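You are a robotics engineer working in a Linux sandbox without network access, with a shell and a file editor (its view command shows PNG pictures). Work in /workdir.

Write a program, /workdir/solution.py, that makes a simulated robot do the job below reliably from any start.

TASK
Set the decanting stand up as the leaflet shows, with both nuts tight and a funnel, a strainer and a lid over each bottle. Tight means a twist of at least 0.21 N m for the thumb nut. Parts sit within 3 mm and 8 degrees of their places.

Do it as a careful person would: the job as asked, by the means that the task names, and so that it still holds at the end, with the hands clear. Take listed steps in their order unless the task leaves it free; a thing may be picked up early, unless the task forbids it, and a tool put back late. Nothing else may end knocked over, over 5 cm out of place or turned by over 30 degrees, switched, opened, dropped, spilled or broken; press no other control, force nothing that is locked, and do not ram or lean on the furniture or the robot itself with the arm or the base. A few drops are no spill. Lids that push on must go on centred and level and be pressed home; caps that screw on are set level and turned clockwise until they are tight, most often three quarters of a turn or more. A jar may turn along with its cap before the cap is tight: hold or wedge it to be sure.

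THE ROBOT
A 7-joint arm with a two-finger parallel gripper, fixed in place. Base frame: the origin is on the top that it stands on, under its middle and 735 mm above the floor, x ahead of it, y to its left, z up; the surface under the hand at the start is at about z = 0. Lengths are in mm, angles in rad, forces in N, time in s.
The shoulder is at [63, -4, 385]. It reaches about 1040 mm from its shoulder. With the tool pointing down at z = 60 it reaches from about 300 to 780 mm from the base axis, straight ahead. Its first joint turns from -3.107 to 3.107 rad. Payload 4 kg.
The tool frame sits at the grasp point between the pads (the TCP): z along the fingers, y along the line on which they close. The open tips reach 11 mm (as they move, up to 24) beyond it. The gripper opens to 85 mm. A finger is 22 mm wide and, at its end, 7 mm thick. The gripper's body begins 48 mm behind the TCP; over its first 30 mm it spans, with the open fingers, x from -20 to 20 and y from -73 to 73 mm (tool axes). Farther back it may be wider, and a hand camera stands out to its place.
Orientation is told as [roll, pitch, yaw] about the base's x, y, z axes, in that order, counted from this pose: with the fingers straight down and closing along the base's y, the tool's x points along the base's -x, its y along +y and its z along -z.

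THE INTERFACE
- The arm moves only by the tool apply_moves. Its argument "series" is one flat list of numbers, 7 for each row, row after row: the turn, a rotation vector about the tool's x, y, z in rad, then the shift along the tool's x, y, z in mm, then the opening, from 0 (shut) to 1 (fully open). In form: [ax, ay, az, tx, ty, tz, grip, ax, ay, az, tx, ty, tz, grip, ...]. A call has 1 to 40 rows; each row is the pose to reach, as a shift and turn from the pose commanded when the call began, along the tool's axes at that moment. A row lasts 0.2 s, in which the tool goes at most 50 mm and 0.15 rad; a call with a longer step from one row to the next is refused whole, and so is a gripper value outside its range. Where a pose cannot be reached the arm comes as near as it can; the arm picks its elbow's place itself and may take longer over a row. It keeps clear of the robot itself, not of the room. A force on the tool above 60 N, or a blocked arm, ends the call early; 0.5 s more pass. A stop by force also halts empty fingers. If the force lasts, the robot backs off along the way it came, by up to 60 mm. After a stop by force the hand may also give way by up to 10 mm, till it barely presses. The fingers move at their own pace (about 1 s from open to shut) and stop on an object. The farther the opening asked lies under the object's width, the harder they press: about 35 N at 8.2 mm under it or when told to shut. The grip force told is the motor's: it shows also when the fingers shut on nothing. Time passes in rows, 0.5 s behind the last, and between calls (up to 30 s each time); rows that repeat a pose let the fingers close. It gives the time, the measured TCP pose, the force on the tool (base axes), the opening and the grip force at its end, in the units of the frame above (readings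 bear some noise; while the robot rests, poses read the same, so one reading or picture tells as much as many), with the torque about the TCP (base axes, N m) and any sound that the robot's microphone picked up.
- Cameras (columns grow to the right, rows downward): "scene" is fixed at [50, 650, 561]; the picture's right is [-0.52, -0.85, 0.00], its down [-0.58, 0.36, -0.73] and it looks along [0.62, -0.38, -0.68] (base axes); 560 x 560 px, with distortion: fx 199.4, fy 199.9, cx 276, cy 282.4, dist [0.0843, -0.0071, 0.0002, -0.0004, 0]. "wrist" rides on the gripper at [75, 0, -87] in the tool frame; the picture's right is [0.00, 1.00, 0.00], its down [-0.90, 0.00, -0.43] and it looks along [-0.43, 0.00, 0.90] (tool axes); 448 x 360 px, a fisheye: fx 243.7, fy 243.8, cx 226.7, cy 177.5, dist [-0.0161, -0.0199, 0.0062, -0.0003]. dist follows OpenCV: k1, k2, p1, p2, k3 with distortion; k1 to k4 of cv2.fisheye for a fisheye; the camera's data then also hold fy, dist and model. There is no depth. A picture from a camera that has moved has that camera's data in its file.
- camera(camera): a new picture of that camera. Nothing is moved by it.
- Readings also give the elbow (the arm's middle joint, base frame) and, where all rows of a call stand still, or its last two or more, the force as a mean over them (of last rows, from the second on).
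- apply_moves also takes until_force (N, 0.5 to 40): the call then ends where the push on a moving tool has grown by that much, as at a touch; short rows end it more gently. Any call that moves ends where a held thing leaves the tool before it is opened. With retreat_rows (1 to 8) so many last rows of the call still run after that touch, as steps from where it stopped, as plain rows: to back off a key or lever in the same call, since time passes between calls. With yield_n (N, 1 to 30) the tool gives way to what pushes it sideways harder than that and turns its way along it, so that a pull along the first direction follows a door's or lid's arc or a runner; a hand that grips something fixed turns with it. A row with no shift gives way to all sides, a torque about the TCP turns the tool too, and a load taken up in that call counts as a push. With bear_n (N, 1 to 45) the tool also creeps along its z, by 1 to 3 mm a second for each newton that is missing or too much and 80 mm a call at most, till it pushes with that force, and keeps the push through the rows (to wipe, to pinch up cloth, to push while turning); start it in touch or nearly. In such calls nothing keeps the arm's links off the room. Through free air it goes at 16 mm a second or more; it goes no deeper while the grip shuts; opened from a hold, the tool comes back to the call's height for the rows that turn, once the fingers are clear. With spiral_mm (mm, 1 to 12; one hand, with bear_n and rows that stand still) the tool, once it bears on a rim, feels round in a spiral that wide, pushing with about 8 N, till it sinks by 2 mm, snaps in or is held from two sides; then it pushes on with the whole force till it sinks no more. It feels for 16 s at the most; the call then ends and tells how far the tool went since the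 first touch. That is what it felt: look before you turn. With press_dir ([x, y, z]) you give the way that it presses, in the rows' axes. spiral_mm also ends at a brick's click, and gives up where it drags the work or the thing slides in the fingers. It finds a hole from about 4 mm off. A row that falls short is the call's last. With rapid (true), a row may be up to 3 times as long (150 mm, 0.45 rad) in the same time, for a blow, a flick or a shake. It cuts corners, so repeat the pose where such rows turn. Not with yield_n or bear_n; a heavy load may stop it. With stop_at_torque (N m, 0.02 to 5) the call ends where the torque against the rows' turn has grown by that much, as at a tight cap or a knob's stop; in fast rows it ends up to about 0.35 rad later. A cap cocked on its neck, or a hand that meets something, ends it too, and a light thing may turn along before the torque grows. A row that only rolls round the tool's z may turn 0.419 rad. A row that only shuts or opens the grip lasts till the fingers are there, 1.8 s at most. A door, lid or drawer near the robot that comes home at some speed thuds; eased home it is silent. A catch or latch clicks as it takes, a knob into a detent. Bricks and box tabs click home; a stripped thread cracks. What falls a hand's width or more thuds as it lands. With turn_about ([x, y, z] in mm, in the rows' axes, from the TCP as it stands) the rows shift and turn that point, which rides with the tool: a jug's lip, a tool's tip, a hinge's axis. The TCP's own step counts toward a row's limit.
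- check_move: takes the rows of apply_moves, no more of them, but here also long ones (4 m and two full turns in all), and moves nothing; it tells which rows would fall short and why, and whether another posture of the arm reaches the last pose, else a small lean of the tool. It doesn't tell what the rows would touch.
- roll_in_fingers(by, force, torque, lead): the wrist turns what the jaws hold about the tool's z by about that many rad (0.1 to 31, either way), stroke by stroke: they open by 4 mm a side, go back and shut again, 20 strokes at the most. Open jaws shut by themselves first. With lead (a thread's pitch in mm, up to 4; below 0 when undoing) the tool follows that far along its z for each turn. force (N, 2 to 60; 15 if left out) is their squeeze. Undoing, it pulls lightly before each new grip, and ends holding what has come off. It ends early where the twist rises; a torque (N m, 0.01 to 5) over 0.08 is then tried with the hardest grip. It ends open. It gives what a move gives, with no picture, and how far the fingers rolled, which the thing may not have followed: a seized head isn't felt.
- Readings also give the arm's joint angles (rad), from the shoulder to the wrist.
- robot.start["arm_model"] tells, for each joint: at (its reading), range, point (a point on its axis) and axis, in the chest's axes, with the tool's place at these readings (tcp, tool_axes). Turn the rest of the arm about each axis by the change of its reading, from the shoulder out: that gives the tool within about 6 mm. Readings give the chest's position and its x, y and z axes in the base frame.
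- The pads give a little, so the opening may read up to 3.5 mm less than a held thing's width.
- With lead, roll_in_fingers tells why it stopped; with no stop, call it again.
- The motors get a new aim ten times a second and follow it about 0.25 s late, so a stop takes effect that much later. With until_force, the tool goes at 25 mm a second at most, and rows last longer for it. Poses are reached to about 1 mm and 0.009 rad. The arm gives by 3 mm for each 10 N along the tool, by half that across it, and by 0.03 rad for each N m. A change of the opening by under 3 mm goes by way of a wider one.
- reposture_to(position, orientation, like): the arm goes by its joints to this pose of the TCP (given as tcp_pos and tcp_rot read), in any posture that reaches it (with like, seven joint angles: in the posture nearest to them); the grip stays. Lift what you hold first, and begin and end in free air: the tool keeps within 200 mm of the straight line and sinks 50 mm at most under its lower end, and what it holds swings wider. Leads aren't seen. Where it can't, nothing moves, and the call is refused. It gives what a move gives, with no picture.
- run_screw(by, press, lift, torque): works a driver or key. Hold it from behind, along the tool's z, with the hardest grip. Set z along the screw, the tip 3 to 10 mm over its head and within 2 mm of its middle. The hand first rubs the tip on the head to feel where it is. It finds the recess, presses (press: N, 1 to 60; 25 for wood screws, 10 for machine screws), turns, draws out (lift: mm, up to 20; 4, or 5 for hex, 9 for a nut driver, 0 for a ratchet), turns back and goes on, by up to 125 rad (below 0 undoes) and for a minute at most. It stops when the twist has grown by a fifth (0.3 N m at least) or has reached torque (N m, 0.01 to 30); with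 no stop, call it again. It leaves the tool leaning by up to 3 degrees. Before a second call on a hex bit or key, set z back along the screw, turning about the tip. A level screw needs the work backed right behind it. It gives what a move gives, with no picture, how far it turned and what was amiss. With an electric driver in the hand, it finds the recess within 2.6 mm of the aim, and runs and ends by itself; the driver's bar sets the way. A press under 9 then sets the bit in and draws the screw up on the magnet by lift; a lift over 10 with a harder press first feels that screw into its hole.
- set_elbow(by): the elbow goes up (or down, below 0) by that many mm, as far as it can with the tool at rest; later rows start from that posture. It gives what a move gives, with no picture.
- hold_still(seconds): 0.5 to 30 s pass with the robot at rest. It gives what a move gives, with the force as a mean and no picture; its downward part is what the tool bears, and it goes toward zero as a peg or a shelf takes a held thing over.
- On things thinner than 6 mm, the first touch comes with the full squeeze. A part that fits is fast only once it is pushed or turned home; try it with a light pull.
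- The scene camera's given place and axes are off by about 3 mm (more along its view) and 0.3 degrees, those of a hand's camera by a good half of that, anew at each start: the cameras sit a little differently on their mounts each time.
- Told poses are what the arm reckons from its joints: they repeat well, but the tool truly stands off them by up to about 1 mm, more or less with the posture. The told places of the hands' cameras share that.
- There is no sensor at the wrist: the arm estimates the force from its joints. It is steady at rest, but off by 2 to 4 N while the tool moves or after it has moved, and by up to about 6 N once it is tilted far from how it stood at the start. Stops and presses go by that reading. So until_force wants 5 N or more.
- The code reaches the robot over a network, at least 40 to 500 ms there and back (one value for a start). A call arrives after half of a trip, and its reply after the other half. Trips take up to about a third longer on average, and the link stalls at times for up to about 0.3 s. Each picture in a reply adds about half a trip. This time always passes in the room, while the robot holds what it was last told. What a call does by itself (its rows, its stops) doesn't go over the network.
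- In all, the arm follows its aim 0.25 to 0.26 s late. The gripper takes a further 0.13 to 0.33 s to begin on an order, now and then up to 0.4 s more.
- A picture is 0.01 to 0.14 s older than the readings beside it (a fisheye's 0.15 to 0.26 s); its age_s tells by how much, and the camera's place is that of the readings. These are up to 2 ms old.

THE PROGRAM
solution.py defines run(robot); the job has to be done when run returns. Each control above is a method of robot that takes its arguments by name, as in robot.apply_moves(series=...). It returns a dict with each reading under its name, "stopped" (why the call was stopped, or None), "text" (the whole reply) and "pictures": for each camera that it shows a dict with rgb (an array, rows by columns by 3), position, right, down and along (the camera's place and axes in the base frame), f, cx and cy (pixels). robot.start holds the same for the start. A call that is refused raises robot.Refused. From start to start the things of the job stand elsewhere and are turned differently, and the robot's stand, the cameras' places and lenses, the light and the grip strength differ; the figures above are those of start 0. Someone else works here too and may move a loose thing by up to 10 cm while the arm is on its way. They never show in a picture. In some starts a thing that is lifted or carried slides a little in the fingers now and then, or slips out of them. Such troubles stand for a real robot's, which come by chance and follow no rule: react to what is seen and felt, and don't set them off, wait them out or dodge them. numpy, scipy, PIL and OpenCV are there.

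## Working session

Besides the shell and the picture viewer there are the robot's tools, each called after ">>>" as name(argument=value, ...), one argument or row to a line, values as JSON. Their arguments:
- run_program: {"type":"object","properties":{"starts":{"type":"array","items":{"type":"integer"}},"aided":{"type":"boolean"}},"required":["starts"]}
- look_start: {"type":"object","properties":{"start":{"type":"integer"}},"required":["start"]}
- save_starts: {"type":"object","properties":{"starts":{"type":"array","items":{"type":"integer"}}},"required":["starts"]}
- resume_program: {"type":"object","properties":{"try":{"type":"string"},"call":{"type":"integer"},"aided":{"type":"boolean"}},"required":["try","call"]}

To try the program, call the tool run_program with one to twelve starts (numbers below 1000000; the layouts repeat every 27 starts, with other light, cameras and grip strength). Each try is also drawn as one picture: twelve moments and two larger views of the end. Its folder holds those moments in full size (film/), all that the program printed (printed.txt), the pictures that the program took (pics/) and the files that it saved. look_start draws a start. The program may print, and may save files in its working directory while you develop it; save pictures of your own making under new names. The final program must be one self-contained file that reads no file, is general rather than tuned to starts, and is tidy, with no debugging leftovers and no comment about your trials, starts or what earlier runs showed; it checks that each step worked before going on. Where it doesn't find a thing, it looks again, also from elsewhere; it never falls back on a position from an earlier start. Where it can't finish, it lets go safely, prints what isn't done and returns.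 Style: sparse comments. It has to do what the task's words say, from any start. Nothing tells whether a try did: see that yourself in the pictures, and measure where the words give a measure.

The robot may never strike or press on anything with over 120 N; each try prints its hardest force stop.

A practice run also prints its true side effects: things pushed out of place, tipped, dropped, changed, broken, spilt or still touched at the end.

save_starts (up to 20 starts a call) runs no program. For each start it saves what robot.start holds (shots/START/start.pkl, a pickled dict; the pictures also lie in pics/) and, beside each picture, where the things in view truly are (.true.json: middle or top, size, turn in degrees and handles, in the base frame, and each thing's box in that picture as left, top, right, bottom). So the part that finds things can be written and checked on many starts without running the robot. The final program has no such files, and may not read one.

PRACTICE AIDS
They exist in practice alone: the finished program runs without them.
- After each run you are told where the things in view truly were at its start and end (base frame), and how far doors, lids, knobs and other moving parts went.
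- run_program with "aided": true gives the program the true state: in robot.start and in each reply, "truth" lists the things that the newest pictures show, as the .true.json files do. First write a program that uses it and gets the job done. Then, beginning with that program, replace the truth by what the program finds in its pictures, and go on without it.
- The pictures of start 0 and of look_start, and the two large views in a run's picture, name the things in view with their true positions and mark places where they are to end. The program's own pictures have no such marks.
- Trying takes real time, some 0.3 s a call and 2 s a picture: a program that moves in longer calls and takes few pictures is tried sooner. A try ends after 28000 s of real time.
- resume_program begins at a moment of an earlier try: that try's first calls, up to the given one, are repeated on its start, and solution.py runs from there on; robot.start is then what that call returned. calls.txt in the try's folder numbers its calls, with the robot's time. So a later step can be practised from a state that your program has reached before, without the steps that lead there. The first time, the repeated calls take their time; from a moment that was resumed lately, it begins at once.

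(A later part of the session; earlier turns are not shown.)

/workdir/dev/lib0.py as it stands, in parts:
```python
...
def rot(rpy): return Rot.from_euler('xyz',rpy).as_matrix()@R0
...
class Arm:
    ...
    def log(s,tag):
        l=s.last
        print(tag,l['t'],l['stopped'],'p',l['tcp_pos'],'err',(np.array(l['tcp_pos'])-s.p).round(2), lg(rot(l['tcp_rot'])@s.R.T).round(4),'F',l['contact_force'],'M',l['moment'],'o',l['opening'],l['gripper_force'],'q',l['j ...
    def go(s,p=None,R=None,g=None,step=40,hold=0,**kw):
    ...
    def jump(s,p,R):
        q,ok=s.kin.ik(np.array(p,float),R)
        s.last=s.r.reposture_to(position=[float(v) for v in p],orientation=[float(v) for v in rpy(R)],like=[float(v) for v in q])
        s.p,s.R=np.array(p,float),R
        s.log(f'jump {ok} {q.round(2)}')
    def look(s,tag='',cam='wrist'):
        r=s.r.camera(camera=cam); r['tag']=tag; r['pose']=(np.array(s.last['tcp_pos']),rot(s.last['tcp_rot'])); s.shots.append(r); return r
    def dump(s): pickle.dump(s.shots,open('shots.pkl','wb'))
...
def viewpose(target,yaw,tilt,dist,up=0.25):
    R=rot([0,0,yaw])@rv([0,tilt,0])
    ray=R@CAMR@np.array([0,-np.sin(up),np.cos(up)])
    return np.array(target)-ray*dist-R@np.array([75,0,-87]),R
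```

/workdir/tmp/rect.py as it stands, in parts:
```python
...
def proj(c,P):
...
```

>>> run_program(
  starts=[4],
  aided=true,
)

```text
start 4: the program ran to its end; ended at 137 s after 74 calls; force stops 0; side effects: none; picture: runs/004_start4/film.png
truly, at the start (base frame, mm): steel stand base middle [284.0, 297.0, 70.0], turned -3.0 degrees; bottle nest middle [80.0, 252.0, 16.0], turned 0.0 degrees; funnel bar middle [35.0, 335.0, 21.0], turned 0.0 degrees; spacer sleeve middle [110.0, 412.0, 59.0], turned 0.0 degrees; open frosted bottle middle [646.0, 231.0, 48.0], turned 48.0 degrees; cup funnel middle [551.0, 597.0, 31.0], turned 157.0 degrees; strainer cup middle [727.0, 215.0, 15.0], turned 86.0 degrees; dust lid middle [266.0, 407.0, 11.0], turned 106.0 degrees; spacer sleeve middle [50.0, 412.0, 59.0], turned 0.0 degrees; open frosted bottle middle [606.0, 376.0, 48.0], turned -71.0 degrees; cup funnel middle [542.0, 248.0, 39.0], turned 21.0 degrees; strainer cup middle [661.0, 138.0, 15.0], turned -2.0 degrees; dust lid middle [349.0, 175.0, 11.0], turned -85.0 degrees; thumb nut middle [254.0, 203.0, 7.0], turned -93.0 degrees; thumb nut middle [-59.0, 496.0, 7.0], turned 99.0 degrees; second decanting stand parts board middle [545.0, 330.0, 25.0], turned 0.0 degrees
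truly, at the end (base frame, mm): steel stand base middle [284.0, 297.0, 70.0], turned -3.0 degrees; bottle nest middle [80.0, 252.0, 16.0], turned 0.0 degrees; funnel bar middle [35.0, 335.0, 21.0], turned 0.0 degrees; spacer sleeve middle [110.0, 412.0, 59.0], turned 0.0 degrees; open frosted bottle middle [646.0, 231.0, 48.0], turned 48.0 degrees; cup funnel middle [551.0, 597.0, 31.0], turned 157.0 degrees; strainer cup middle [727.0, 215.0, 15.0], turned 86.0 degrees; dust lid middle [266.0, 407.0, 11.0], turned 106.0 degrees; spacer sleeve middle [50.0, 412.0, 59.0], turned 0.0 degrees; open frosted bottle middle [606.0, 376.0, 48.0], turned -71.0 degrees; cup funnel middle [542.0, 248.0, 39.0], turned 21.0 degrees; strainer cup middle [661.0, 138.0, 15.0], turned -2.0 degrees; dust lid middle [349.0, 175.0, 11.0], turned -85.0 degrees; thumb nut middle [254.0, 203.0, 7.0], turned -93.0 degrees; thumb nut middle [-59.0, 496.0, 7.0], turned 99.0 degrees; second decanting stand parts board middle [545.0, 330.0, 25.0], turned 0.0 degrees
958529 172.6932058 ]
go 117.6 None p [47.5, 386.3, 299.9] err [-0.01  0.1  -0.1 ] [-0.0001 -0.0045 -0.0011] F [-2.1, -0.6, -0.5] M [-0.05, -0.27, 0.03] o 85.0 0.2 q [1.506, 0.649, -0.035, 1.414, -0.075, 1.569, -0.192]
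it found no way there; nothing moved
sleeve [134.25024508 416.7491239  173.51865835]
go 118.6 None p [47.6, 386.1, 299.6] err [ 0.09 -0.1  -0.4 ] [-0.002  -0.004  -0.0011] F [-2.0, -0.4, 0.2] M [-0.02, -0.24, 0.06] o 85.0 0.1 q [1.506, 0.651, -0.035, 1.414, -0.075, 1.571, -0.192]
jump True [ 1.07  0.63 -0.    1.51 -0.45  1.43 -0.71] 121.0 None p [134.4, 417.2, 299.4] err [ 0.15  0.45 -0.6 ] [-0.0026  0.0005  0.0009] F [-0.1, 0.2, 0.3] M [-0.23, -0.22, 0.05] o 85.0 0.1 q [1.059, 0.635, -0.017, 1.504, -0.443, 1.429, -0.723]
go 122.7 None p [134.7, 417.0, 173.2] err [ 0.45  0.25 -0.32] [-0.0024 -0.0005  0.0039] F [0.3, 0.1, 0.7] M [0.08, -0.29, 0.13] o 85.0 0.1 q [1.047, 0.833, -0.037, 1.606, -0.464, 1.157, -0.593]
board2 [539.03555455 334.62118905 189.66149178]
go 124.4 None p [135.0, 416.9, 300.6] err [0.75 0.15 0.6 ] [-0.001  -0.0033  0.0013] F [-0.6, 0.3, 1.5] M [-0.08, -0.39, -0.01] o 85.0 0.0 q [1.047, 0.632, -0.038, 1.504, -0.431, 1.424, -0.731]
jump True [ 0.56  0.76 -0.    1.07 -0.1   1.34 -1.19] 127.3 None p [538.2, 334.7, 300.2] err [-0.84  0.08  0.2 ] [-0.0016  0.0012 -0.0002] F [-2.1, -0.3, -0.5] M [0.0, -0.33, -0.04] o 85.0 0.1 q [0.564, 0.761, 0.01, 1.072, -0.103, 1.346, -1.192]
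go 129.6 None p [539.2, 334.4, 189.8] err [ 0.16 -0.22  0.14] [-0.0016  0.0012 -0.0002] F [-1.2, 1.6, 0.0] M [-0.38, -0.22, -0.01] o 85.0 0.2 q [0.562, 0.873, 0.009, 1.222, -0.112, 1.086, -1.162]
board2 [604.06466448 284.23732464 172.50932674]
go 131.2 None p [539.1, 334.8, 300.3] err [0.06 0.18 0.3 ] [-0.0012 -0.0016 -0.0004] F [-0.8, 1.2, -1.9] M [-0.24, -0.13, 0.2] o 85.0 0.0 q [0.567, 0.761, 0.019, 1.07, -0.108, 1.346, -1.187]
jump True [ 0.25  1.19 -0.    0.33 -0.5   1.96 -1.03] 133.9 None p [604.6, 283.9, 299.7] err [ 0.54 -0.34 -0.3 ] [ 0.0008 -0.0044 -0.0047] F [-1.4, 0.7, -1.4] M [0.01, -0.13, 0.15] o 85.0 0.1 q [0.241, 1.185, -0.066, 0.349, -0.445, 1.946, -1.033]
go 135.5 None p [604.0, 284.1, 172.4] err [-0.06 -0.14 -0.11] [-0.0001  0.0026 -0.0013] F [-1.0, -0.1, 0.6] M [0.04, -0.19, 0.12] o 85.0 0.0 q [0.25, 1.269, -0.007, 0.567, -0.461, 1.689, -0.878]
go 137.3 None p [603.9, 283.3, 299.9] err [-0.16 -0.94 -0.1 ] [-0.0025 -0.0006 -0.0033] F [-1.3, 0.8, -0.2] M [-0.05, -0.29, 0.09] o 85.0 0.1 q [0.248, 1.187, -0.024, 0.342, -0.48, 1.958, -1.03]
```

```bash
cd /workdir; head -c 900 runs/004_start4/printed.txt; echo; grep -v '^go' runs/004_start4/printed.txt | cut -c1-60 | tail -45; cat > tmp/sheet.py <<'E'
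import pickle,cv2,numpy as np,sys
S=pickle.load(open(sys.argv[1]+'/shots.pkl','rb'))
idx=eval(sys.argv[2]); k=float(sys.argv[3]); cols=int(sys.argv[4])
box=eval(sys.argv[5]) if len(sys.argv)>5 else (0,0,448,360)
ims=[]
for i in idx:
    if i>=len(S): continue
    c=list(S[i]['pictures'].values())[0]
    im=cv2.resize(c['rgb'][box[1]:box[3],box[0]:box[2],::-1],None,fx=k,fy=k,interpolation=cv2.INTER_CUBIC)
    cv2.putText(im,f"{i} {S[i]['tag']}",(4,16),0,.5,(0,255,255),1); ims.append(im)
while len(ims)%cols: ims.append(ims[0]*0)
cv2.imwrite('tmp/a.png',np.vstack([np.hstack(ims[i:i+cols]) for i in range(0,len(ims),cols)]))
E
python3 tmp/sheet.py runs/004_start4 'range(20)' 2.2 5 '(146,30,306,200)'
```

```text
<class 'list'> [{'name': 'steel stand base', 'centre': [284.0, 297.0, 70.0], 'size': [200.0, 90.0, 139.0], 'yaw': -3.0, 'tilt': 0, 'foot_top_z': [0.0, 139.0]}, {'name': 'bottle nest', 'centre': [80.0, 252.0, 16.0], 'size': [120.0, 52.0, 16.0], 'yaw': 0.0, 'tilt': 0, 'foot_top_z': [8.0, 24.0]}, {'name': 'funnel bar', 'centre': [35.0, 335.0, 21.0], 'size': [200.0, 42.0, 8.0], 'yaw': 0.0, 'tilt': 0, 'foot_top_z': [17.0, 25.0]}, {'name': 'spacer sleeve', 'centre': [110.0, 412.0, 59.0], 'size': [18.0, 18.0, 102.0], 'yaw': 0.0, 'tilt': 0, 'foot_top_z': [8.0, 110.0]}, {'name': 'open frosted bottle', 'centre': [646.
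go 0.8 None p [448.0, 264.7, 362.9] err [-0.3  0.2  0.3] [ 0.    -0.002 -0.   ] F [-1.7, -1.7, -0.9] M [0.19, -0.19, -0.07] o 85.0 0.2 q [0.354, 0.449, -0.374, 1.456, 0.168, 1.269, 2.398]
base [285.13161372 296.60982567 228.36218576]
go 1.9 None p [448.5, 264.7, 300.0] err [0.2 0.2 0
<class 'list'> [{'name': 'steel stand base', 'centre': [284.
base [285.13161372 296.60982567 228.36218576]
jump True [ 0.84  0.3  -0.    1.88 -0.11  1.01 -1.11] 12.8 N
base [374.89887158 265.65855764 203.50532748]
jump True [ 0.41  0.65 -0.    1.47 -0.39  1.5  -0.61] 17.8 N
lid [307.60871411 165.29448357  65.85871582]
jump True [ 0.55  0.18 -0.    2.04 -0.04  1.01 -0.3 ] 23.3 N
lid [331.67496166 170.93758829  78.08393366]
jump True [ 0.45  0.51 -0.    1.67 -0.11  1.45 -0.18] 29.6 N
nut [216.56696708 182.84550562  61.85871582]
jump True [ 0.82  0.06 -0.    2.19 -0.04  0.99 -0.3 ] 36.0 N
nut [238.33175688 194.56398792  74.08393366]
jump True [ 0.7   0.4  -0.    1.86 -0.1   1.37 -0.17] 42.1 N
funnel [557.59369526 631.60622516 109.77596081]
it found no way there; nothing moved
funnel [549.71770668 590.27003605 117.02199107]
jump True [ 0.74  0.87 -0.    1.03 -0.49  0.81 -2.24] 54.3 N
strainer [672.57013117 100.12807322  79.42561382]
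jump True [0.21 0.83 0.   0.94 0.1  1.36 1.64] 70.1 None p [
strainer [662.12922551 134.30376308  90.5239907 ]
jump True [0.5  0.89 0.   0.98 0.59 1.43 1.24] 78.0 None p [
bottle [580.34480496 395.64822077 136.34285881]
jump True [ 0.6   0.98 -0.    0.64 -0.09  1.56 -1.25] 90.2 N
bottle [617.11084647 367.49067609 141.02065798]
it found no way there; nothing moved
nest [ 69.28941692 226.190504   118.6932058 ]
jump True [ 1.48  0.03 -0.    2.22 -0.04  0.99 -0.28] 100.0 
nest [ 85.46300049 265.1642963  121.46846979]
jump True [ 1.36  0.41 -0.    1.85 -0.09  1.38 -0.15] 107.0 
bar [ 32.5171545  324.83970544 181.09459378]
it found no way there; nothing moved
bar [ 47.51247024 386.20350161 172.52991314]
jump True [ 1.52  0.65 -0.    1.42 -0.09  1.57 -0.17] 114.0 
sleeve [ 82.57728461 406.62958529 172.6932058 ]
it found no way there; nothing moved
sleeve [134.25024508 416.7491239  173.51865835]
jump True [ 1.07  0.63 -0.    1.51 -0.45  1.43 -0.71] 121.0 
board2 [539.03555455 334.62118905 189.66149178]
jump True [ 0.56  0.76 -0.    1.07 -0.1   1.34 -1.19] 127.3 
board2 [604.06466448 284.23732464 172.50932674]
jump True [ 0.25  1.19 -0.    0.33 -0.5   1.96 -1.03] 133.9 
```

View /workdir/tmp/a.png

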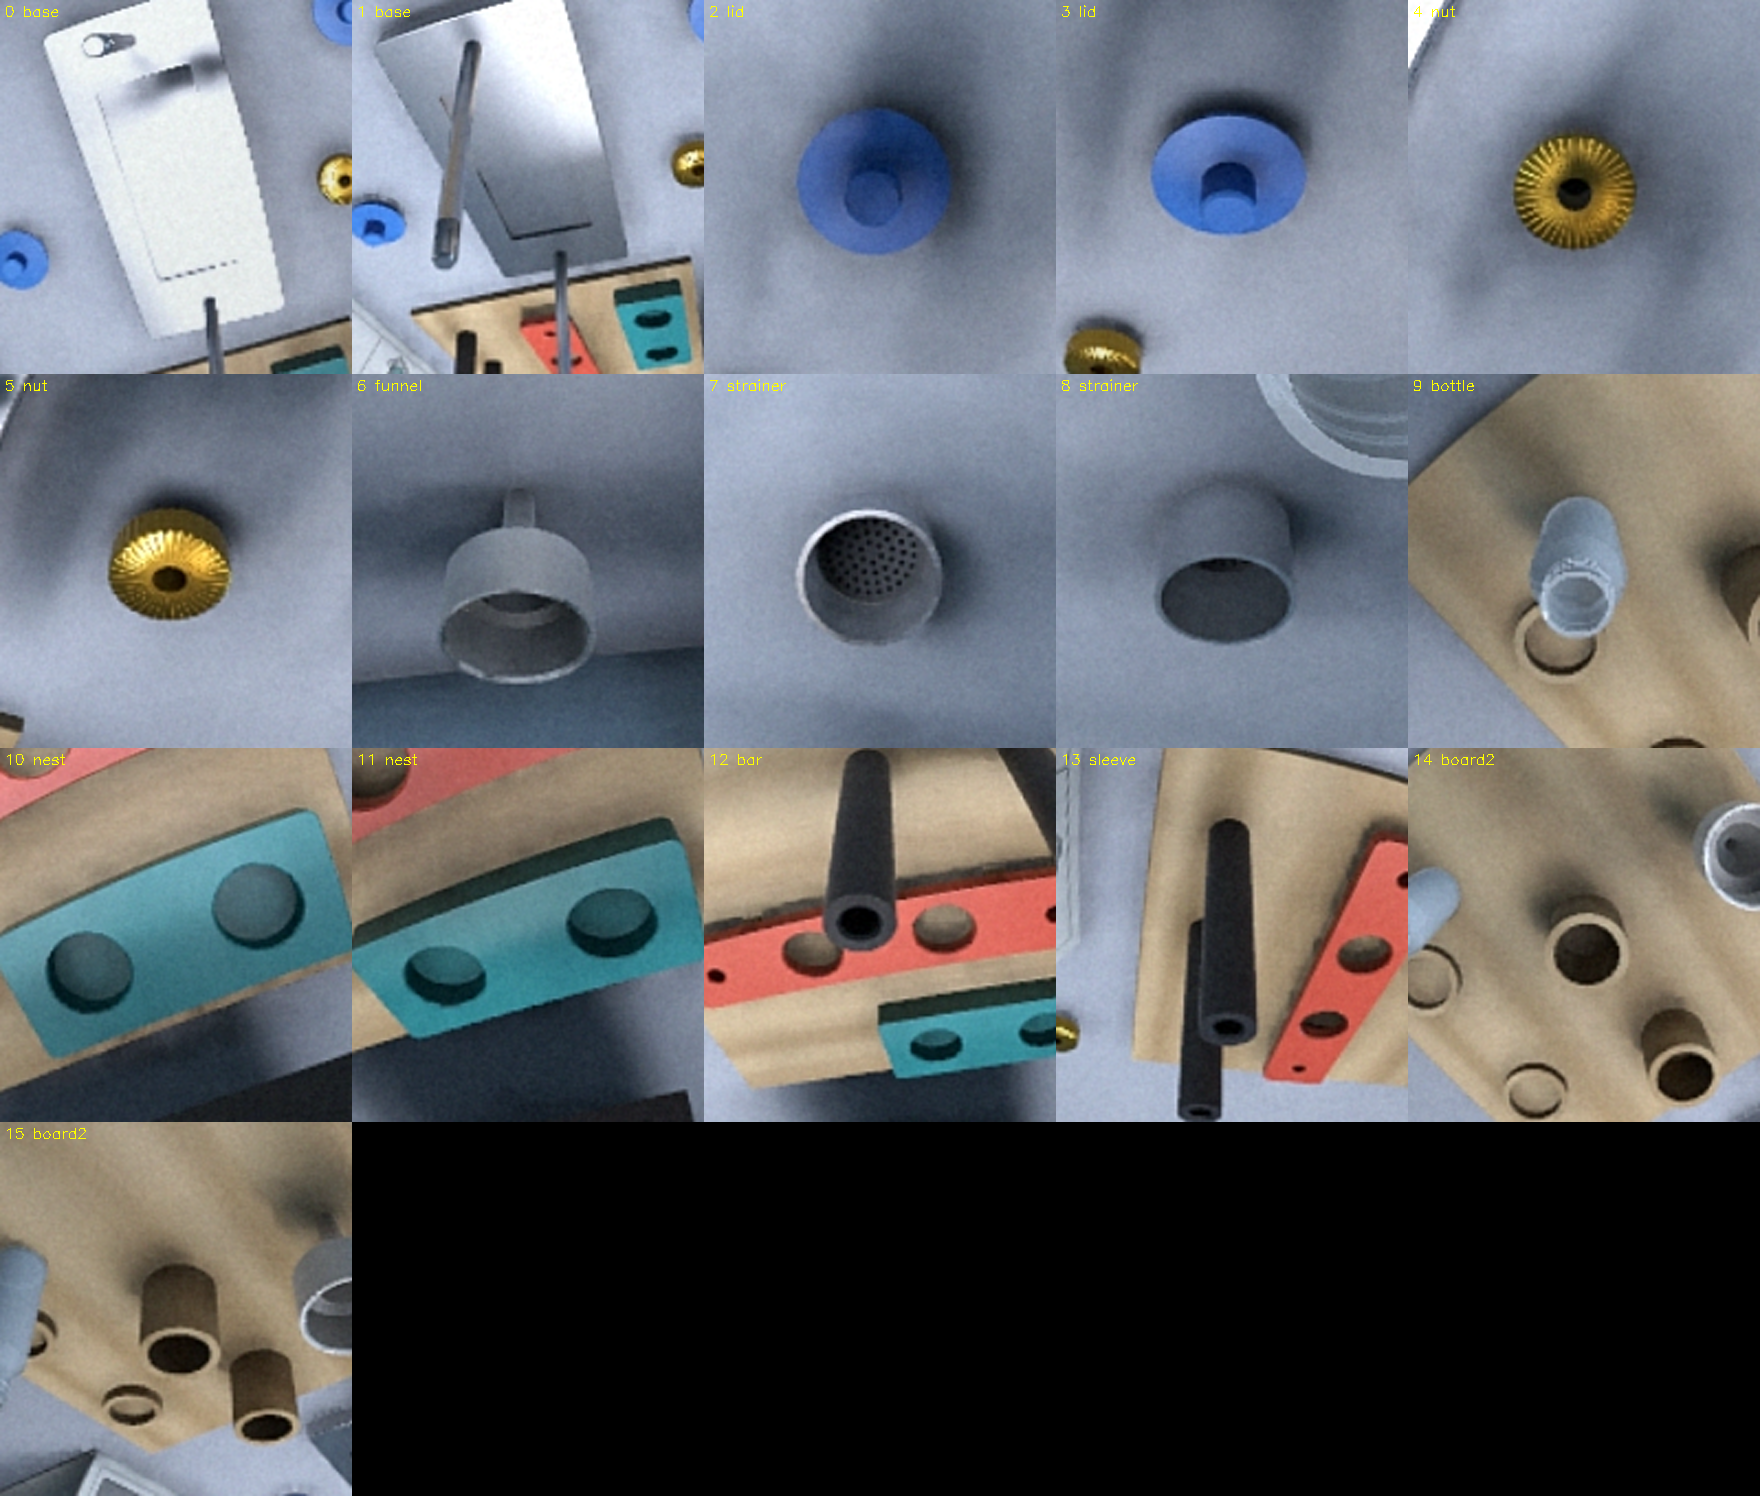

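```bash
cd /workdir; cat > tmp/meas.py <<'E'
import pickle,cv2,numpy as np,sys
sys.path.insert(0,'tmp')
from rect import proj
def plane(c,o,ex,ey,hx,hy,k,grid=10):
    X,Y=np.meshgrid(np.arange(-hx,hx,1/k),np.arange(hy,-hy,-1/k))
    P=np.array(o,float)+X[...,None]*ex+Y[...,None]*ey
    uv,ok=proj(c,P)
    im=cv2.remap(c['rgb'][...,::-1].copy(),uv[...,0].astype('f4'),uv[...,1].astype('f4'),cv2.INTER_CUBIC)
    ov=im.copy()
    for v in range(-200,201,grid):
        col=(0,0,255) if v==0 else (0,255,255) if v%50==0 else (0,255,0)
        cv2.line(ov,(int((v+hx)*k),0),(int((v+hx)*k),9999),col,1); cv2.line(ov,(0,int((hy-v)*k)),(9999,int((hy-v)*k)),col,1)
    return cv2.addWeighted(im,.75,ov,.25,0)
def flat(c,o,yaw,hx,hy,k):
    a=np.radians(yaw); return plane(c,o,np.array([np.cos(a),np.sin(a),0]),np.array([-np.sin(a),np.cos(a),0]),hx,hy,k)
def side(c,o,hx,hy,k):
    d=np.array(o)-c['position']; e=np.array([d[1],-d[0],0]); e/=np.linalg.norm(e)
    return plane(c,o,e,np.array([0,0,1.]),hx,hy,k)
if __name__=='__main__':
    S=[s['pictures']['wrist'] for s in pickle.load(open('runs/004_start4/shots.pkl','rb'))]
    a=[flat(S[0],(284,297,8),-3,110,55,4),flat(S[1],(284,297,8),-3,110,55,4)]
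    b=[flat(S[10],(80,252,24),0,110,40,4),flat(S[12],(35,335,25),0,110,40,4)]
    c=[plane(S[1],(284,297,70),np.array([np.cos(-.052),np.sin(-.052),0]),np.array([0,0,1.]),110,80,4),flat(S[0],(284,297,139),-3,110,80,4)]
    cv2.imwrite('tmp/a.png',np.vstack([np.hstack(a),np.hstack(b),np.hstack(c)]))
E
python3 tmp/meas.py
```

```text
(no output)
```

View /workdir/tmp/a.png

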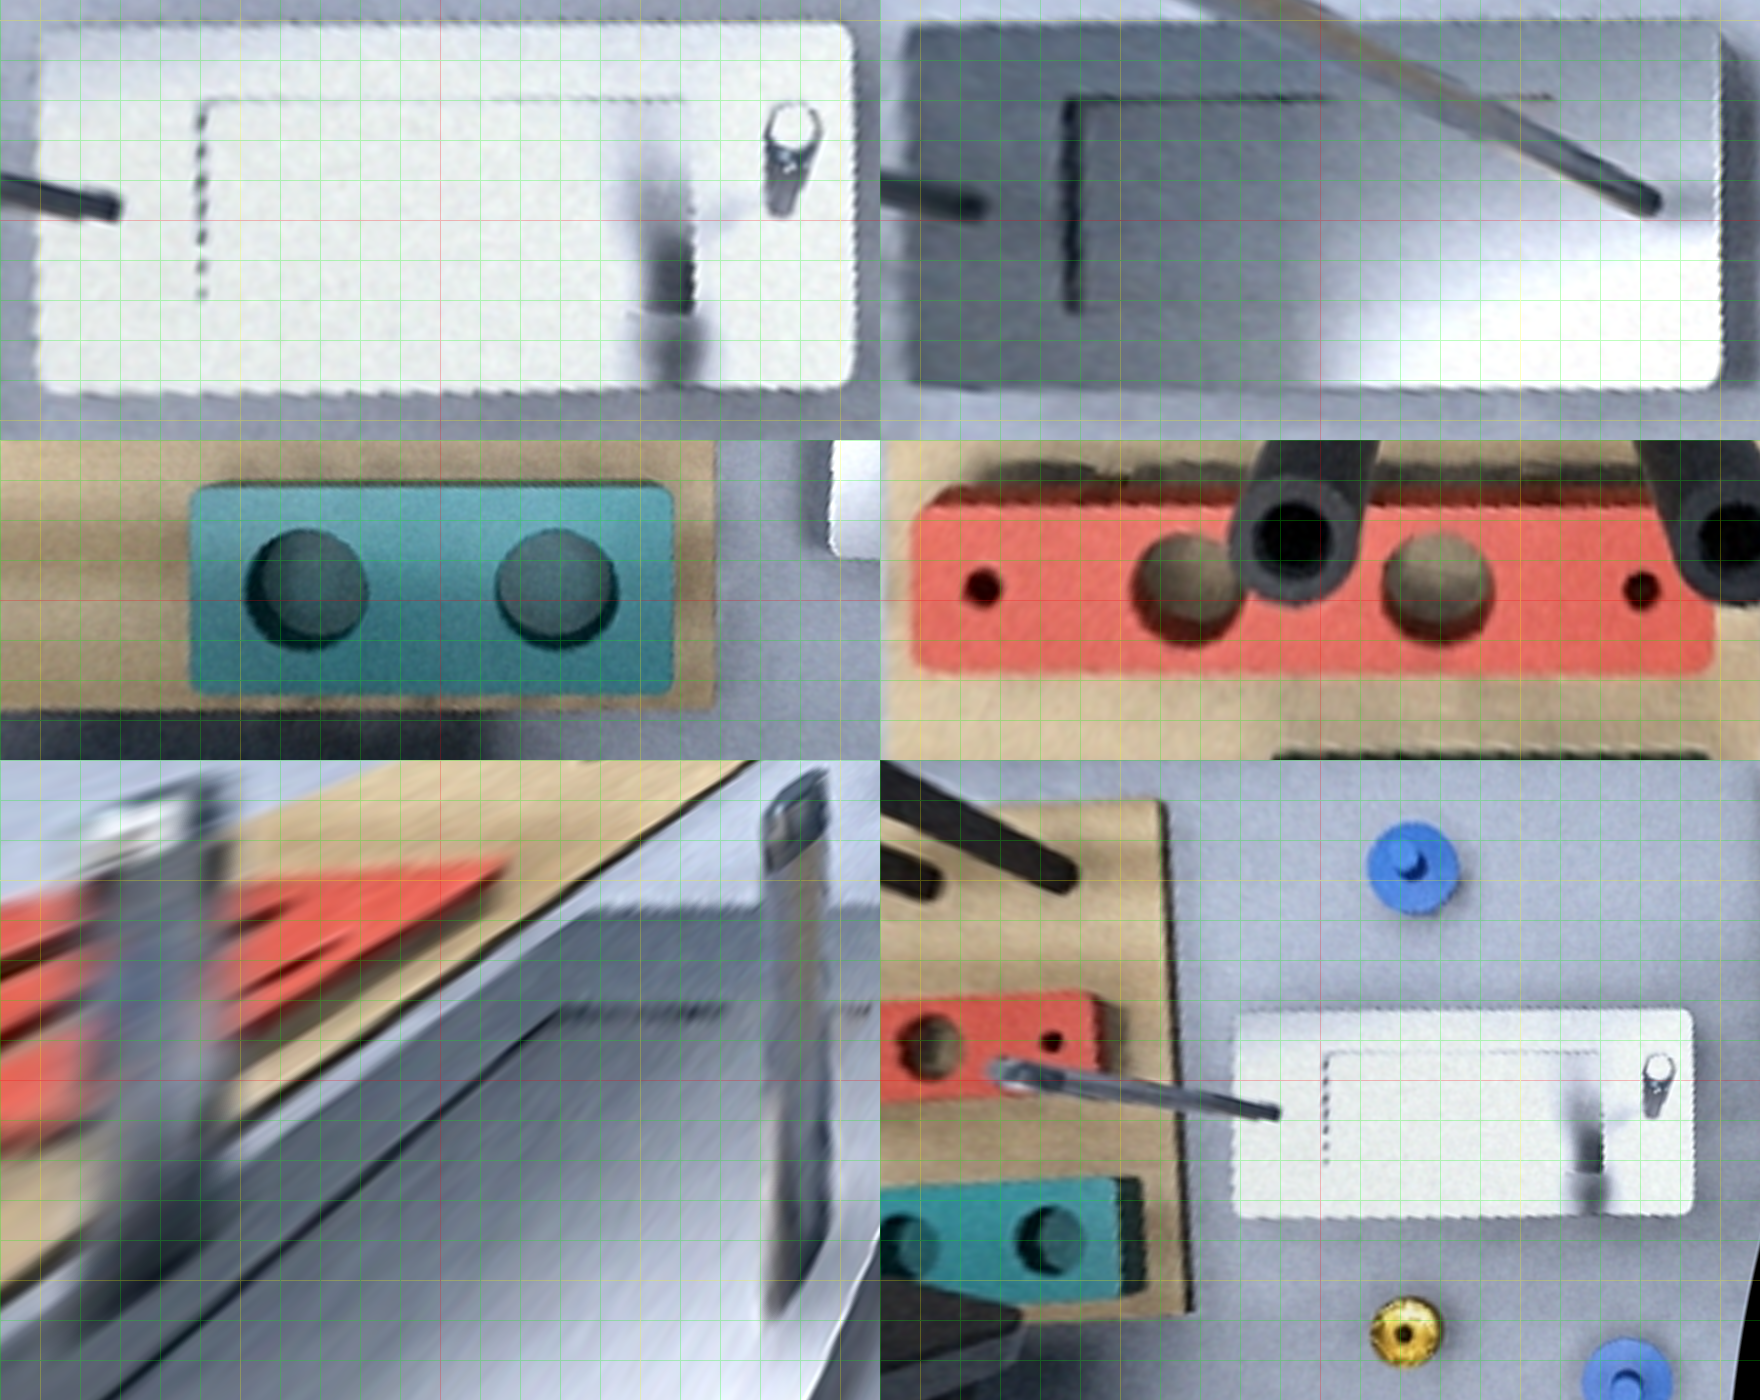

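```bash
cd /workdir; cat dev/lib0.py > solution.py; cat >> solution.py <<'E'
def run(robot):
    a=Arm(robot)
    c=robot.start['pictures']['scene']['position']
    p=np.array([c[0]+190,c[1]+130,c[2]-110])
    d=p-c; y0=np.arctan2(d[1],d[0])
    a.go([420,-300,400])
    a.jump(p,rot([0,0,y0+np.pi/2]))
    for g in (1,0.5,0):
        a.go(p,rot([0,0,y0+np.pi/2]),g,hold=3); a.look(f'side{g}','scene'); a.look(f'w{g}')
    for g in (0,0.5,1):
        a.go(p,rot([0,0,y0+np.pi]),g,hold=3); a.look(f'front{g}','scene')
    a.go(p,rot([0,0,y0+np.pi*.75]),g,hold=3); a.look(f'diag','scene')
    a.go(p,rot([0,0,y0+np.pi*.25]),g,hold=3); a.look(f'diag','scene')
    a.go(p,rot([0,0,y0]),g,hold=3); a.look(f'back','scene')
    a.go([470,-400,200],rot([0,0,y0+np.pi*.5]))
    for g in (0,.33,.6,1):
        a.go([470,-400,34],g=g,hold=3)
        a.go([470,-400,0],until_force=6,step=2)
        a.last=robot.hold_still(seconds=.5); a.log('still')
        a.go(a.p+[0,0,15],hold=1)
    a.go([470,-400,300])
    for t,yaw,tilt in [((200,200,100),-2.6,-.5),((120,50,100),-3.5,-.5)]:
        p,R=viewpose(t,yaw,tilt,330,up=0)
        print(p)
        try: a.jump(p,R); a.look('stand')
        except robot.Refused as e: print(e)
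    a.dump()
E
```

```text
(no output)
```

>>> run_program(
  starts=[3],
)

```text
start 3: the program ran to its end; ended at 76 s after 45 calls; force stops 0; side effects: none; picture: runs/005_start3/film.png
truly, at the start (base frame, mm): steel stand base middle [465.0, -9.0, 70.0], turned -48.0 degrees; bottle nest middle [270.0, 86.0, 16.0], turned -45.0 degrees; funnel bar middle [297.0, 177.0, 21.0], turned -45.0 degrees; spacer sleeve middle [404.0, 178.0, 59.0], turned -45.0 degrees; open frosted bottle middle [622.0, -64.0, 48.0], turned 13.0 degrees; cup funnel middle [733.0, -143.0, 39.0], turned -27.0 degrees; strainer cup middle [797.0, -179.0, 23.0], turned -128.0 degrees; dust lid middle [690.0, -420.0, 11.0], turned 165.0 degrees; spacer sleeve middle [362.0, 221.0, 59.0], turned -45.0 degrees; open frosted bottle middle [581.0, 19.0, 40.0], turned -165.0 degrees; cup funnel middle [398.0, -284.0, 31.0], turned 171.0 degrees; strainer cup middle [427.0, -189.0, 15.0], turned 13.0 degrees; dust lid middle [354.0, -115.0, 11.0], turned 149.0 degrees; thumb nut middle [294.0, -43.0, 7.0], turned -127.0 degrees; thumb nut middle [415.0, 343.0, 7.0], turned 71.0 degrees; second decanting stand parts board middle [654.0, -187.0, 25.0], turned -45.0 degrees
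truly, at the end (base frame, mm): steel stand base middle [465.0, -9.0, 70.0], turned -48.0 degrees; bottle nest middle [270.0, 86.0, 16.0], turned -45.0 degrees; funnel bar middle [297.0, 177.0, 21.0], turned -45.0 degrees; spacer sleeve middle [404.0, 178.0, 59.0], turned -45.0 degrees; open frosted bottle middle [622.0, -64.0, 48.0], turned 13.0 degrees; cup funnel middle [733.0, -143.0, 39.0], turned -27.0 degrees; strainer cup middle [797.0, -179.0, 23.0], turned -128.0 degrees; dust lid middle [690.0, -420.0, 11.0], turned 165.0 degrees; spacer sleeve middle [362.0, 221.0, 59.0], turned -45.0 degrees; open frosted bottle middle [581.0, 19.0, 40.0], turned -165.0 degrees; cup funnel middle [398.0, -284.0, 31.0], turned 171.0 degrees; strainer cup middle [427.0, -189.0, 15.0], turned 13.0 degrees; dust lid middle [354.0, -115.0, 11.0], turned 149.0 degrees; thumb nut middle [294.0, -43.0, 7.0], turned -127.0 degrees; thumb nut middle [415.0, 343.0, 7.0], turned 71.0 degrees; first decanting stand parts board middle [293.0, 173.0, 12.0], turned -45.0 degrees
 0.01] o 50.9 0.0 q [-0.824, 1.107, -0.093, 1.36, 0.133, 0.679, -0.293]
go 56.5 None p [470.4, -400.1, 35.9] err [-0.1 -0.2 -0.2] [-0.0008 -0.0006 -0.    ] F [-0.5, -0.7, 2.7] M [0.15, -0.18, 0.04] o 50.9 0.1 q [-0.824, 1.079, -0.094, 1.367, 0.131, 0.702, -0.291]
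go 57.9 None p [469.7, -400.8, 33.6] err [-0.3 -0.8 -0.4] [-0.002   0.0011 -0.    ] F [-0.1, -0.2, 2.4] M [0.05, -0.04, 0.01] o 84.7 0.0 q [-0.826, 1.082, -0.093, 1.365, 0.131, 0.698, -0.29]
go 61.5 stopped in row 14: the force on the tool changed by as much as was asked; the commanded pose now lies on the row's line, as far along as the tool got p [470.1, -400.6, 10.9] err [ 0.1 -0.6 10.9] [0. 0. 0.] F [0.0, -0.4, 3.9] M [0.18, -0.02, 0.0] o 85.2 0.6 q [-0.822, 1.124, -0.087, 1.354, 0.129, 0.665, -0.29]
t: 61.5 | tcp_pos: [470.1, -400.6, 10.9] | tcp_rot: [0.0, 0.002, 2.17] | contact_force: [0.0, -0.4, 3.9] | moment: [0.18, -0.02, 0.0] | opening: 85.2 | gripper_force: 0.6 | joint angles: [-0.822, 1.124, -0.087, 1.354, 0.129, 0.665, -0.29] | elbow: [313.9, -282.0, 566.9] | joints allow a turn about the tool's z of: [3.491, -4.014] | chest position: [-0.1, 0.1, 384.7] | chest axes: [[1.0, 0.0, 0.0], [0.0, 1.0, 0.0], [0.0, 0.0, 1.0]] | stopped in row 14: the force on the tool changed by as much as was asked; the commanded pose now lies on the row's line, as far along as the tool got
still 62.6 None p [470.1, -400.6, 11.0] err [0.  0.  0.1] [-0.0008 -0.0006 -0.    ] F [0.4, -0.6, 3.5] M [0.2, -0.01, -0.03] o 85.2 0.0 q [-0.822, 1.124, -0.087, 1.356, 0.129, 0.665, -0.29]
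go 63.7 None p [469.8, -400.7, 25.4] err [-0.3 -0.1 -0.5] [-0.0008 -0.0006 -0.    ] F [1.2, -0.8, 2.1] M [0.27, 0.13, -0.04] o 84.7 0.2 q [-0.822, 1.096, -0.089, 1.363, 0.126, 0.684, -0.288]
go 66.7 None p [470.4, -400.4, 298.6] err [ 0.4 -0.4 -1.4] [-0.002   0.0011 -0.    ] F [0.9, -0.4, 1.8] M [0.13, 0.11, 0.04] o 84.7 0.0 q [-0.84, 0.714, -0.131, 1.173, 0.091, 1.258, -0.26]
[337.17752448 282.52553412 252.73978338]
jump True [ 0.72  0.73 -0.    1.43 -0.09  1.47 -0.15] 72.2 None p [337.4, 282.8, 252.8] err [0.22 0.27 0.06] [ 0.0005 -0.0009  0.003 ] F [0.3, -0.6, 1.9] M [0.16, -0.15, 0.03] o 84.7 0.3 q [0.723, 0.726, -0.002, 1.435, -0.086, 1.473, -0.152]
[269.91538825  -6.15615168 252.73978338]
jump True [-0.17  0.39 -0.    2.09 -0.1   1.15 -0.13] 75.5 None p [269.9, -6.0, 252.8] err [-0.02  0.16  0.06] [ 0.0014  0.0037 -0.0012] F [-0.8, 0.8, 0.1] M [-0.17, -0.11, 0.17] o 84.7 0.0 q [-0.168, 0.398, 0.002, 2.087, -0.099, 1.155, -0.126]
```

```bash
cd /workdir; grep -E '^(still|go.*stopped)' runs/005_start3/printed.txt | cut -c1-260; cat > tmp/m2.py <<'E'
import sys; sys.path.insert(0,'tmp')
from meas import *
S=pickle.load(open('runs/005_start3/shots.pkl','rb'))
ims=[]
for s in S:
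    if 'scene' not in s['pictures']: continue
    c=s['pictures']['scene']; p,R=s['pose']
    d=p-c['position']; e=np.array([d[1],-d[0],0]); e/=np.linalg.norm(e)
    im=plane(c,p+[0,0,100],e,np.array([0,0,1.]),130,140,2.2)
    cv2.putText(im,f"{s['tag']} ex.x={e@R[:,0]:.2f}",(4,16),0,.6,(0,255,255),1); ims.append(im)
cv2.imwrite('tmp/b.png',np.vstack([np.hstack(ims[i:i+3]) for i in (0,3,6)]))
E
python3 tmp/m2.py; python3 tmp/sheet.py runs/005_start3 '[1,3,5,12,13]' 1.3 3
```

```text
go 42.0 stopped in row 8: the force on the tool changed by as much as was asked; the commanded pose now lies on the row's line, as far along as the tool got p [470.0, -399.8, 23.8] err [ 0.   0.2 23.8] [-0.0028  0.0005 -0.0008] F [-0.2, 0.0, 2.8] M [0.02, 0.11
still 43.1 None p [470.1, -399.9, 23.8] err [ 0.1 -0.1  0. ] [-0.0008 -0.0006 -0.    ] F [0.1, 0.2, 2.1] M [-0.02, 0.15, 0.12] o 0.0 27.8 q [-0.827, 1.1, -0.098, 1.363, 0.141, 0.682, -0.3]
go 48.0 stopped in row 9: the force on the tool changed by as much as was asked; the commanded pose now lies on the row's line, as far along as the tool got p [469.6, -399.7, 23.6] err [-0.4  0.3 23.6] [ 0.0011 -0.0017  0.    ] F [0.3, 0.0, 2.5] M [0.09, 0.11,
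still 49.1 None p [469.8, -399.9, 23.6] err [ 0.2 -0.2  0. ] [-0.0008 -0.0006 -0.    ] F [0.5, -0.1, 2.3] M [0.1, 0.07, 0.04] o 28.1 0.1 q [-0.826, 1.1, -0.096, 1.363, 0.138, 0.682, -0.297]
go 54.3 stopped in row 10: the force on the tool changed by as much as was asked; the commanded pose now lies on the row's line, as far along as the tool got p [470.5, -399.9, 21.1] err [ 0.5  0.1 21.1] [0. 0. 0.] F [-0.6, -1.6, 2.8] M [0.21, -0.01, 0.05] o 50
still 55.4 None p [470.5, -399.9, 21.1] err [0. 0. 0.] [-0.0008 -0.0006 -0.    ] F [-0.5, -1.5, 2.6] M [0.16, 0.01, 0.01] o 50.9 0.0 q [-0.824, 1.107, -0.093, 1.36, 0.133, 0.679, -0.293]
go 61.5 stopped in row 14: the force on the tool changed by as much as was asked; the commanded pose now lies on the row's line, as far along as the tool got p [470.1, -400.6, 10.9] err [ 0.1 -0.6 10.9] [0. 0. 0.] F [0.0, -0.4, 3.9] M [0.18, -0.02, 0.0] o 85.2
still 62.6 None p [470.1, -400.6, 11.0] err [0.  0.  0.1] [-0.0008 -0.0006 -0.    ] F [0.4, -0.6, 3.5] M [0.2, -0.01, -0.03] o 85.2 0.0 q [-0.822, 1.124, -0.087, 1.356, 0.129, 0.665, -0.29]
```

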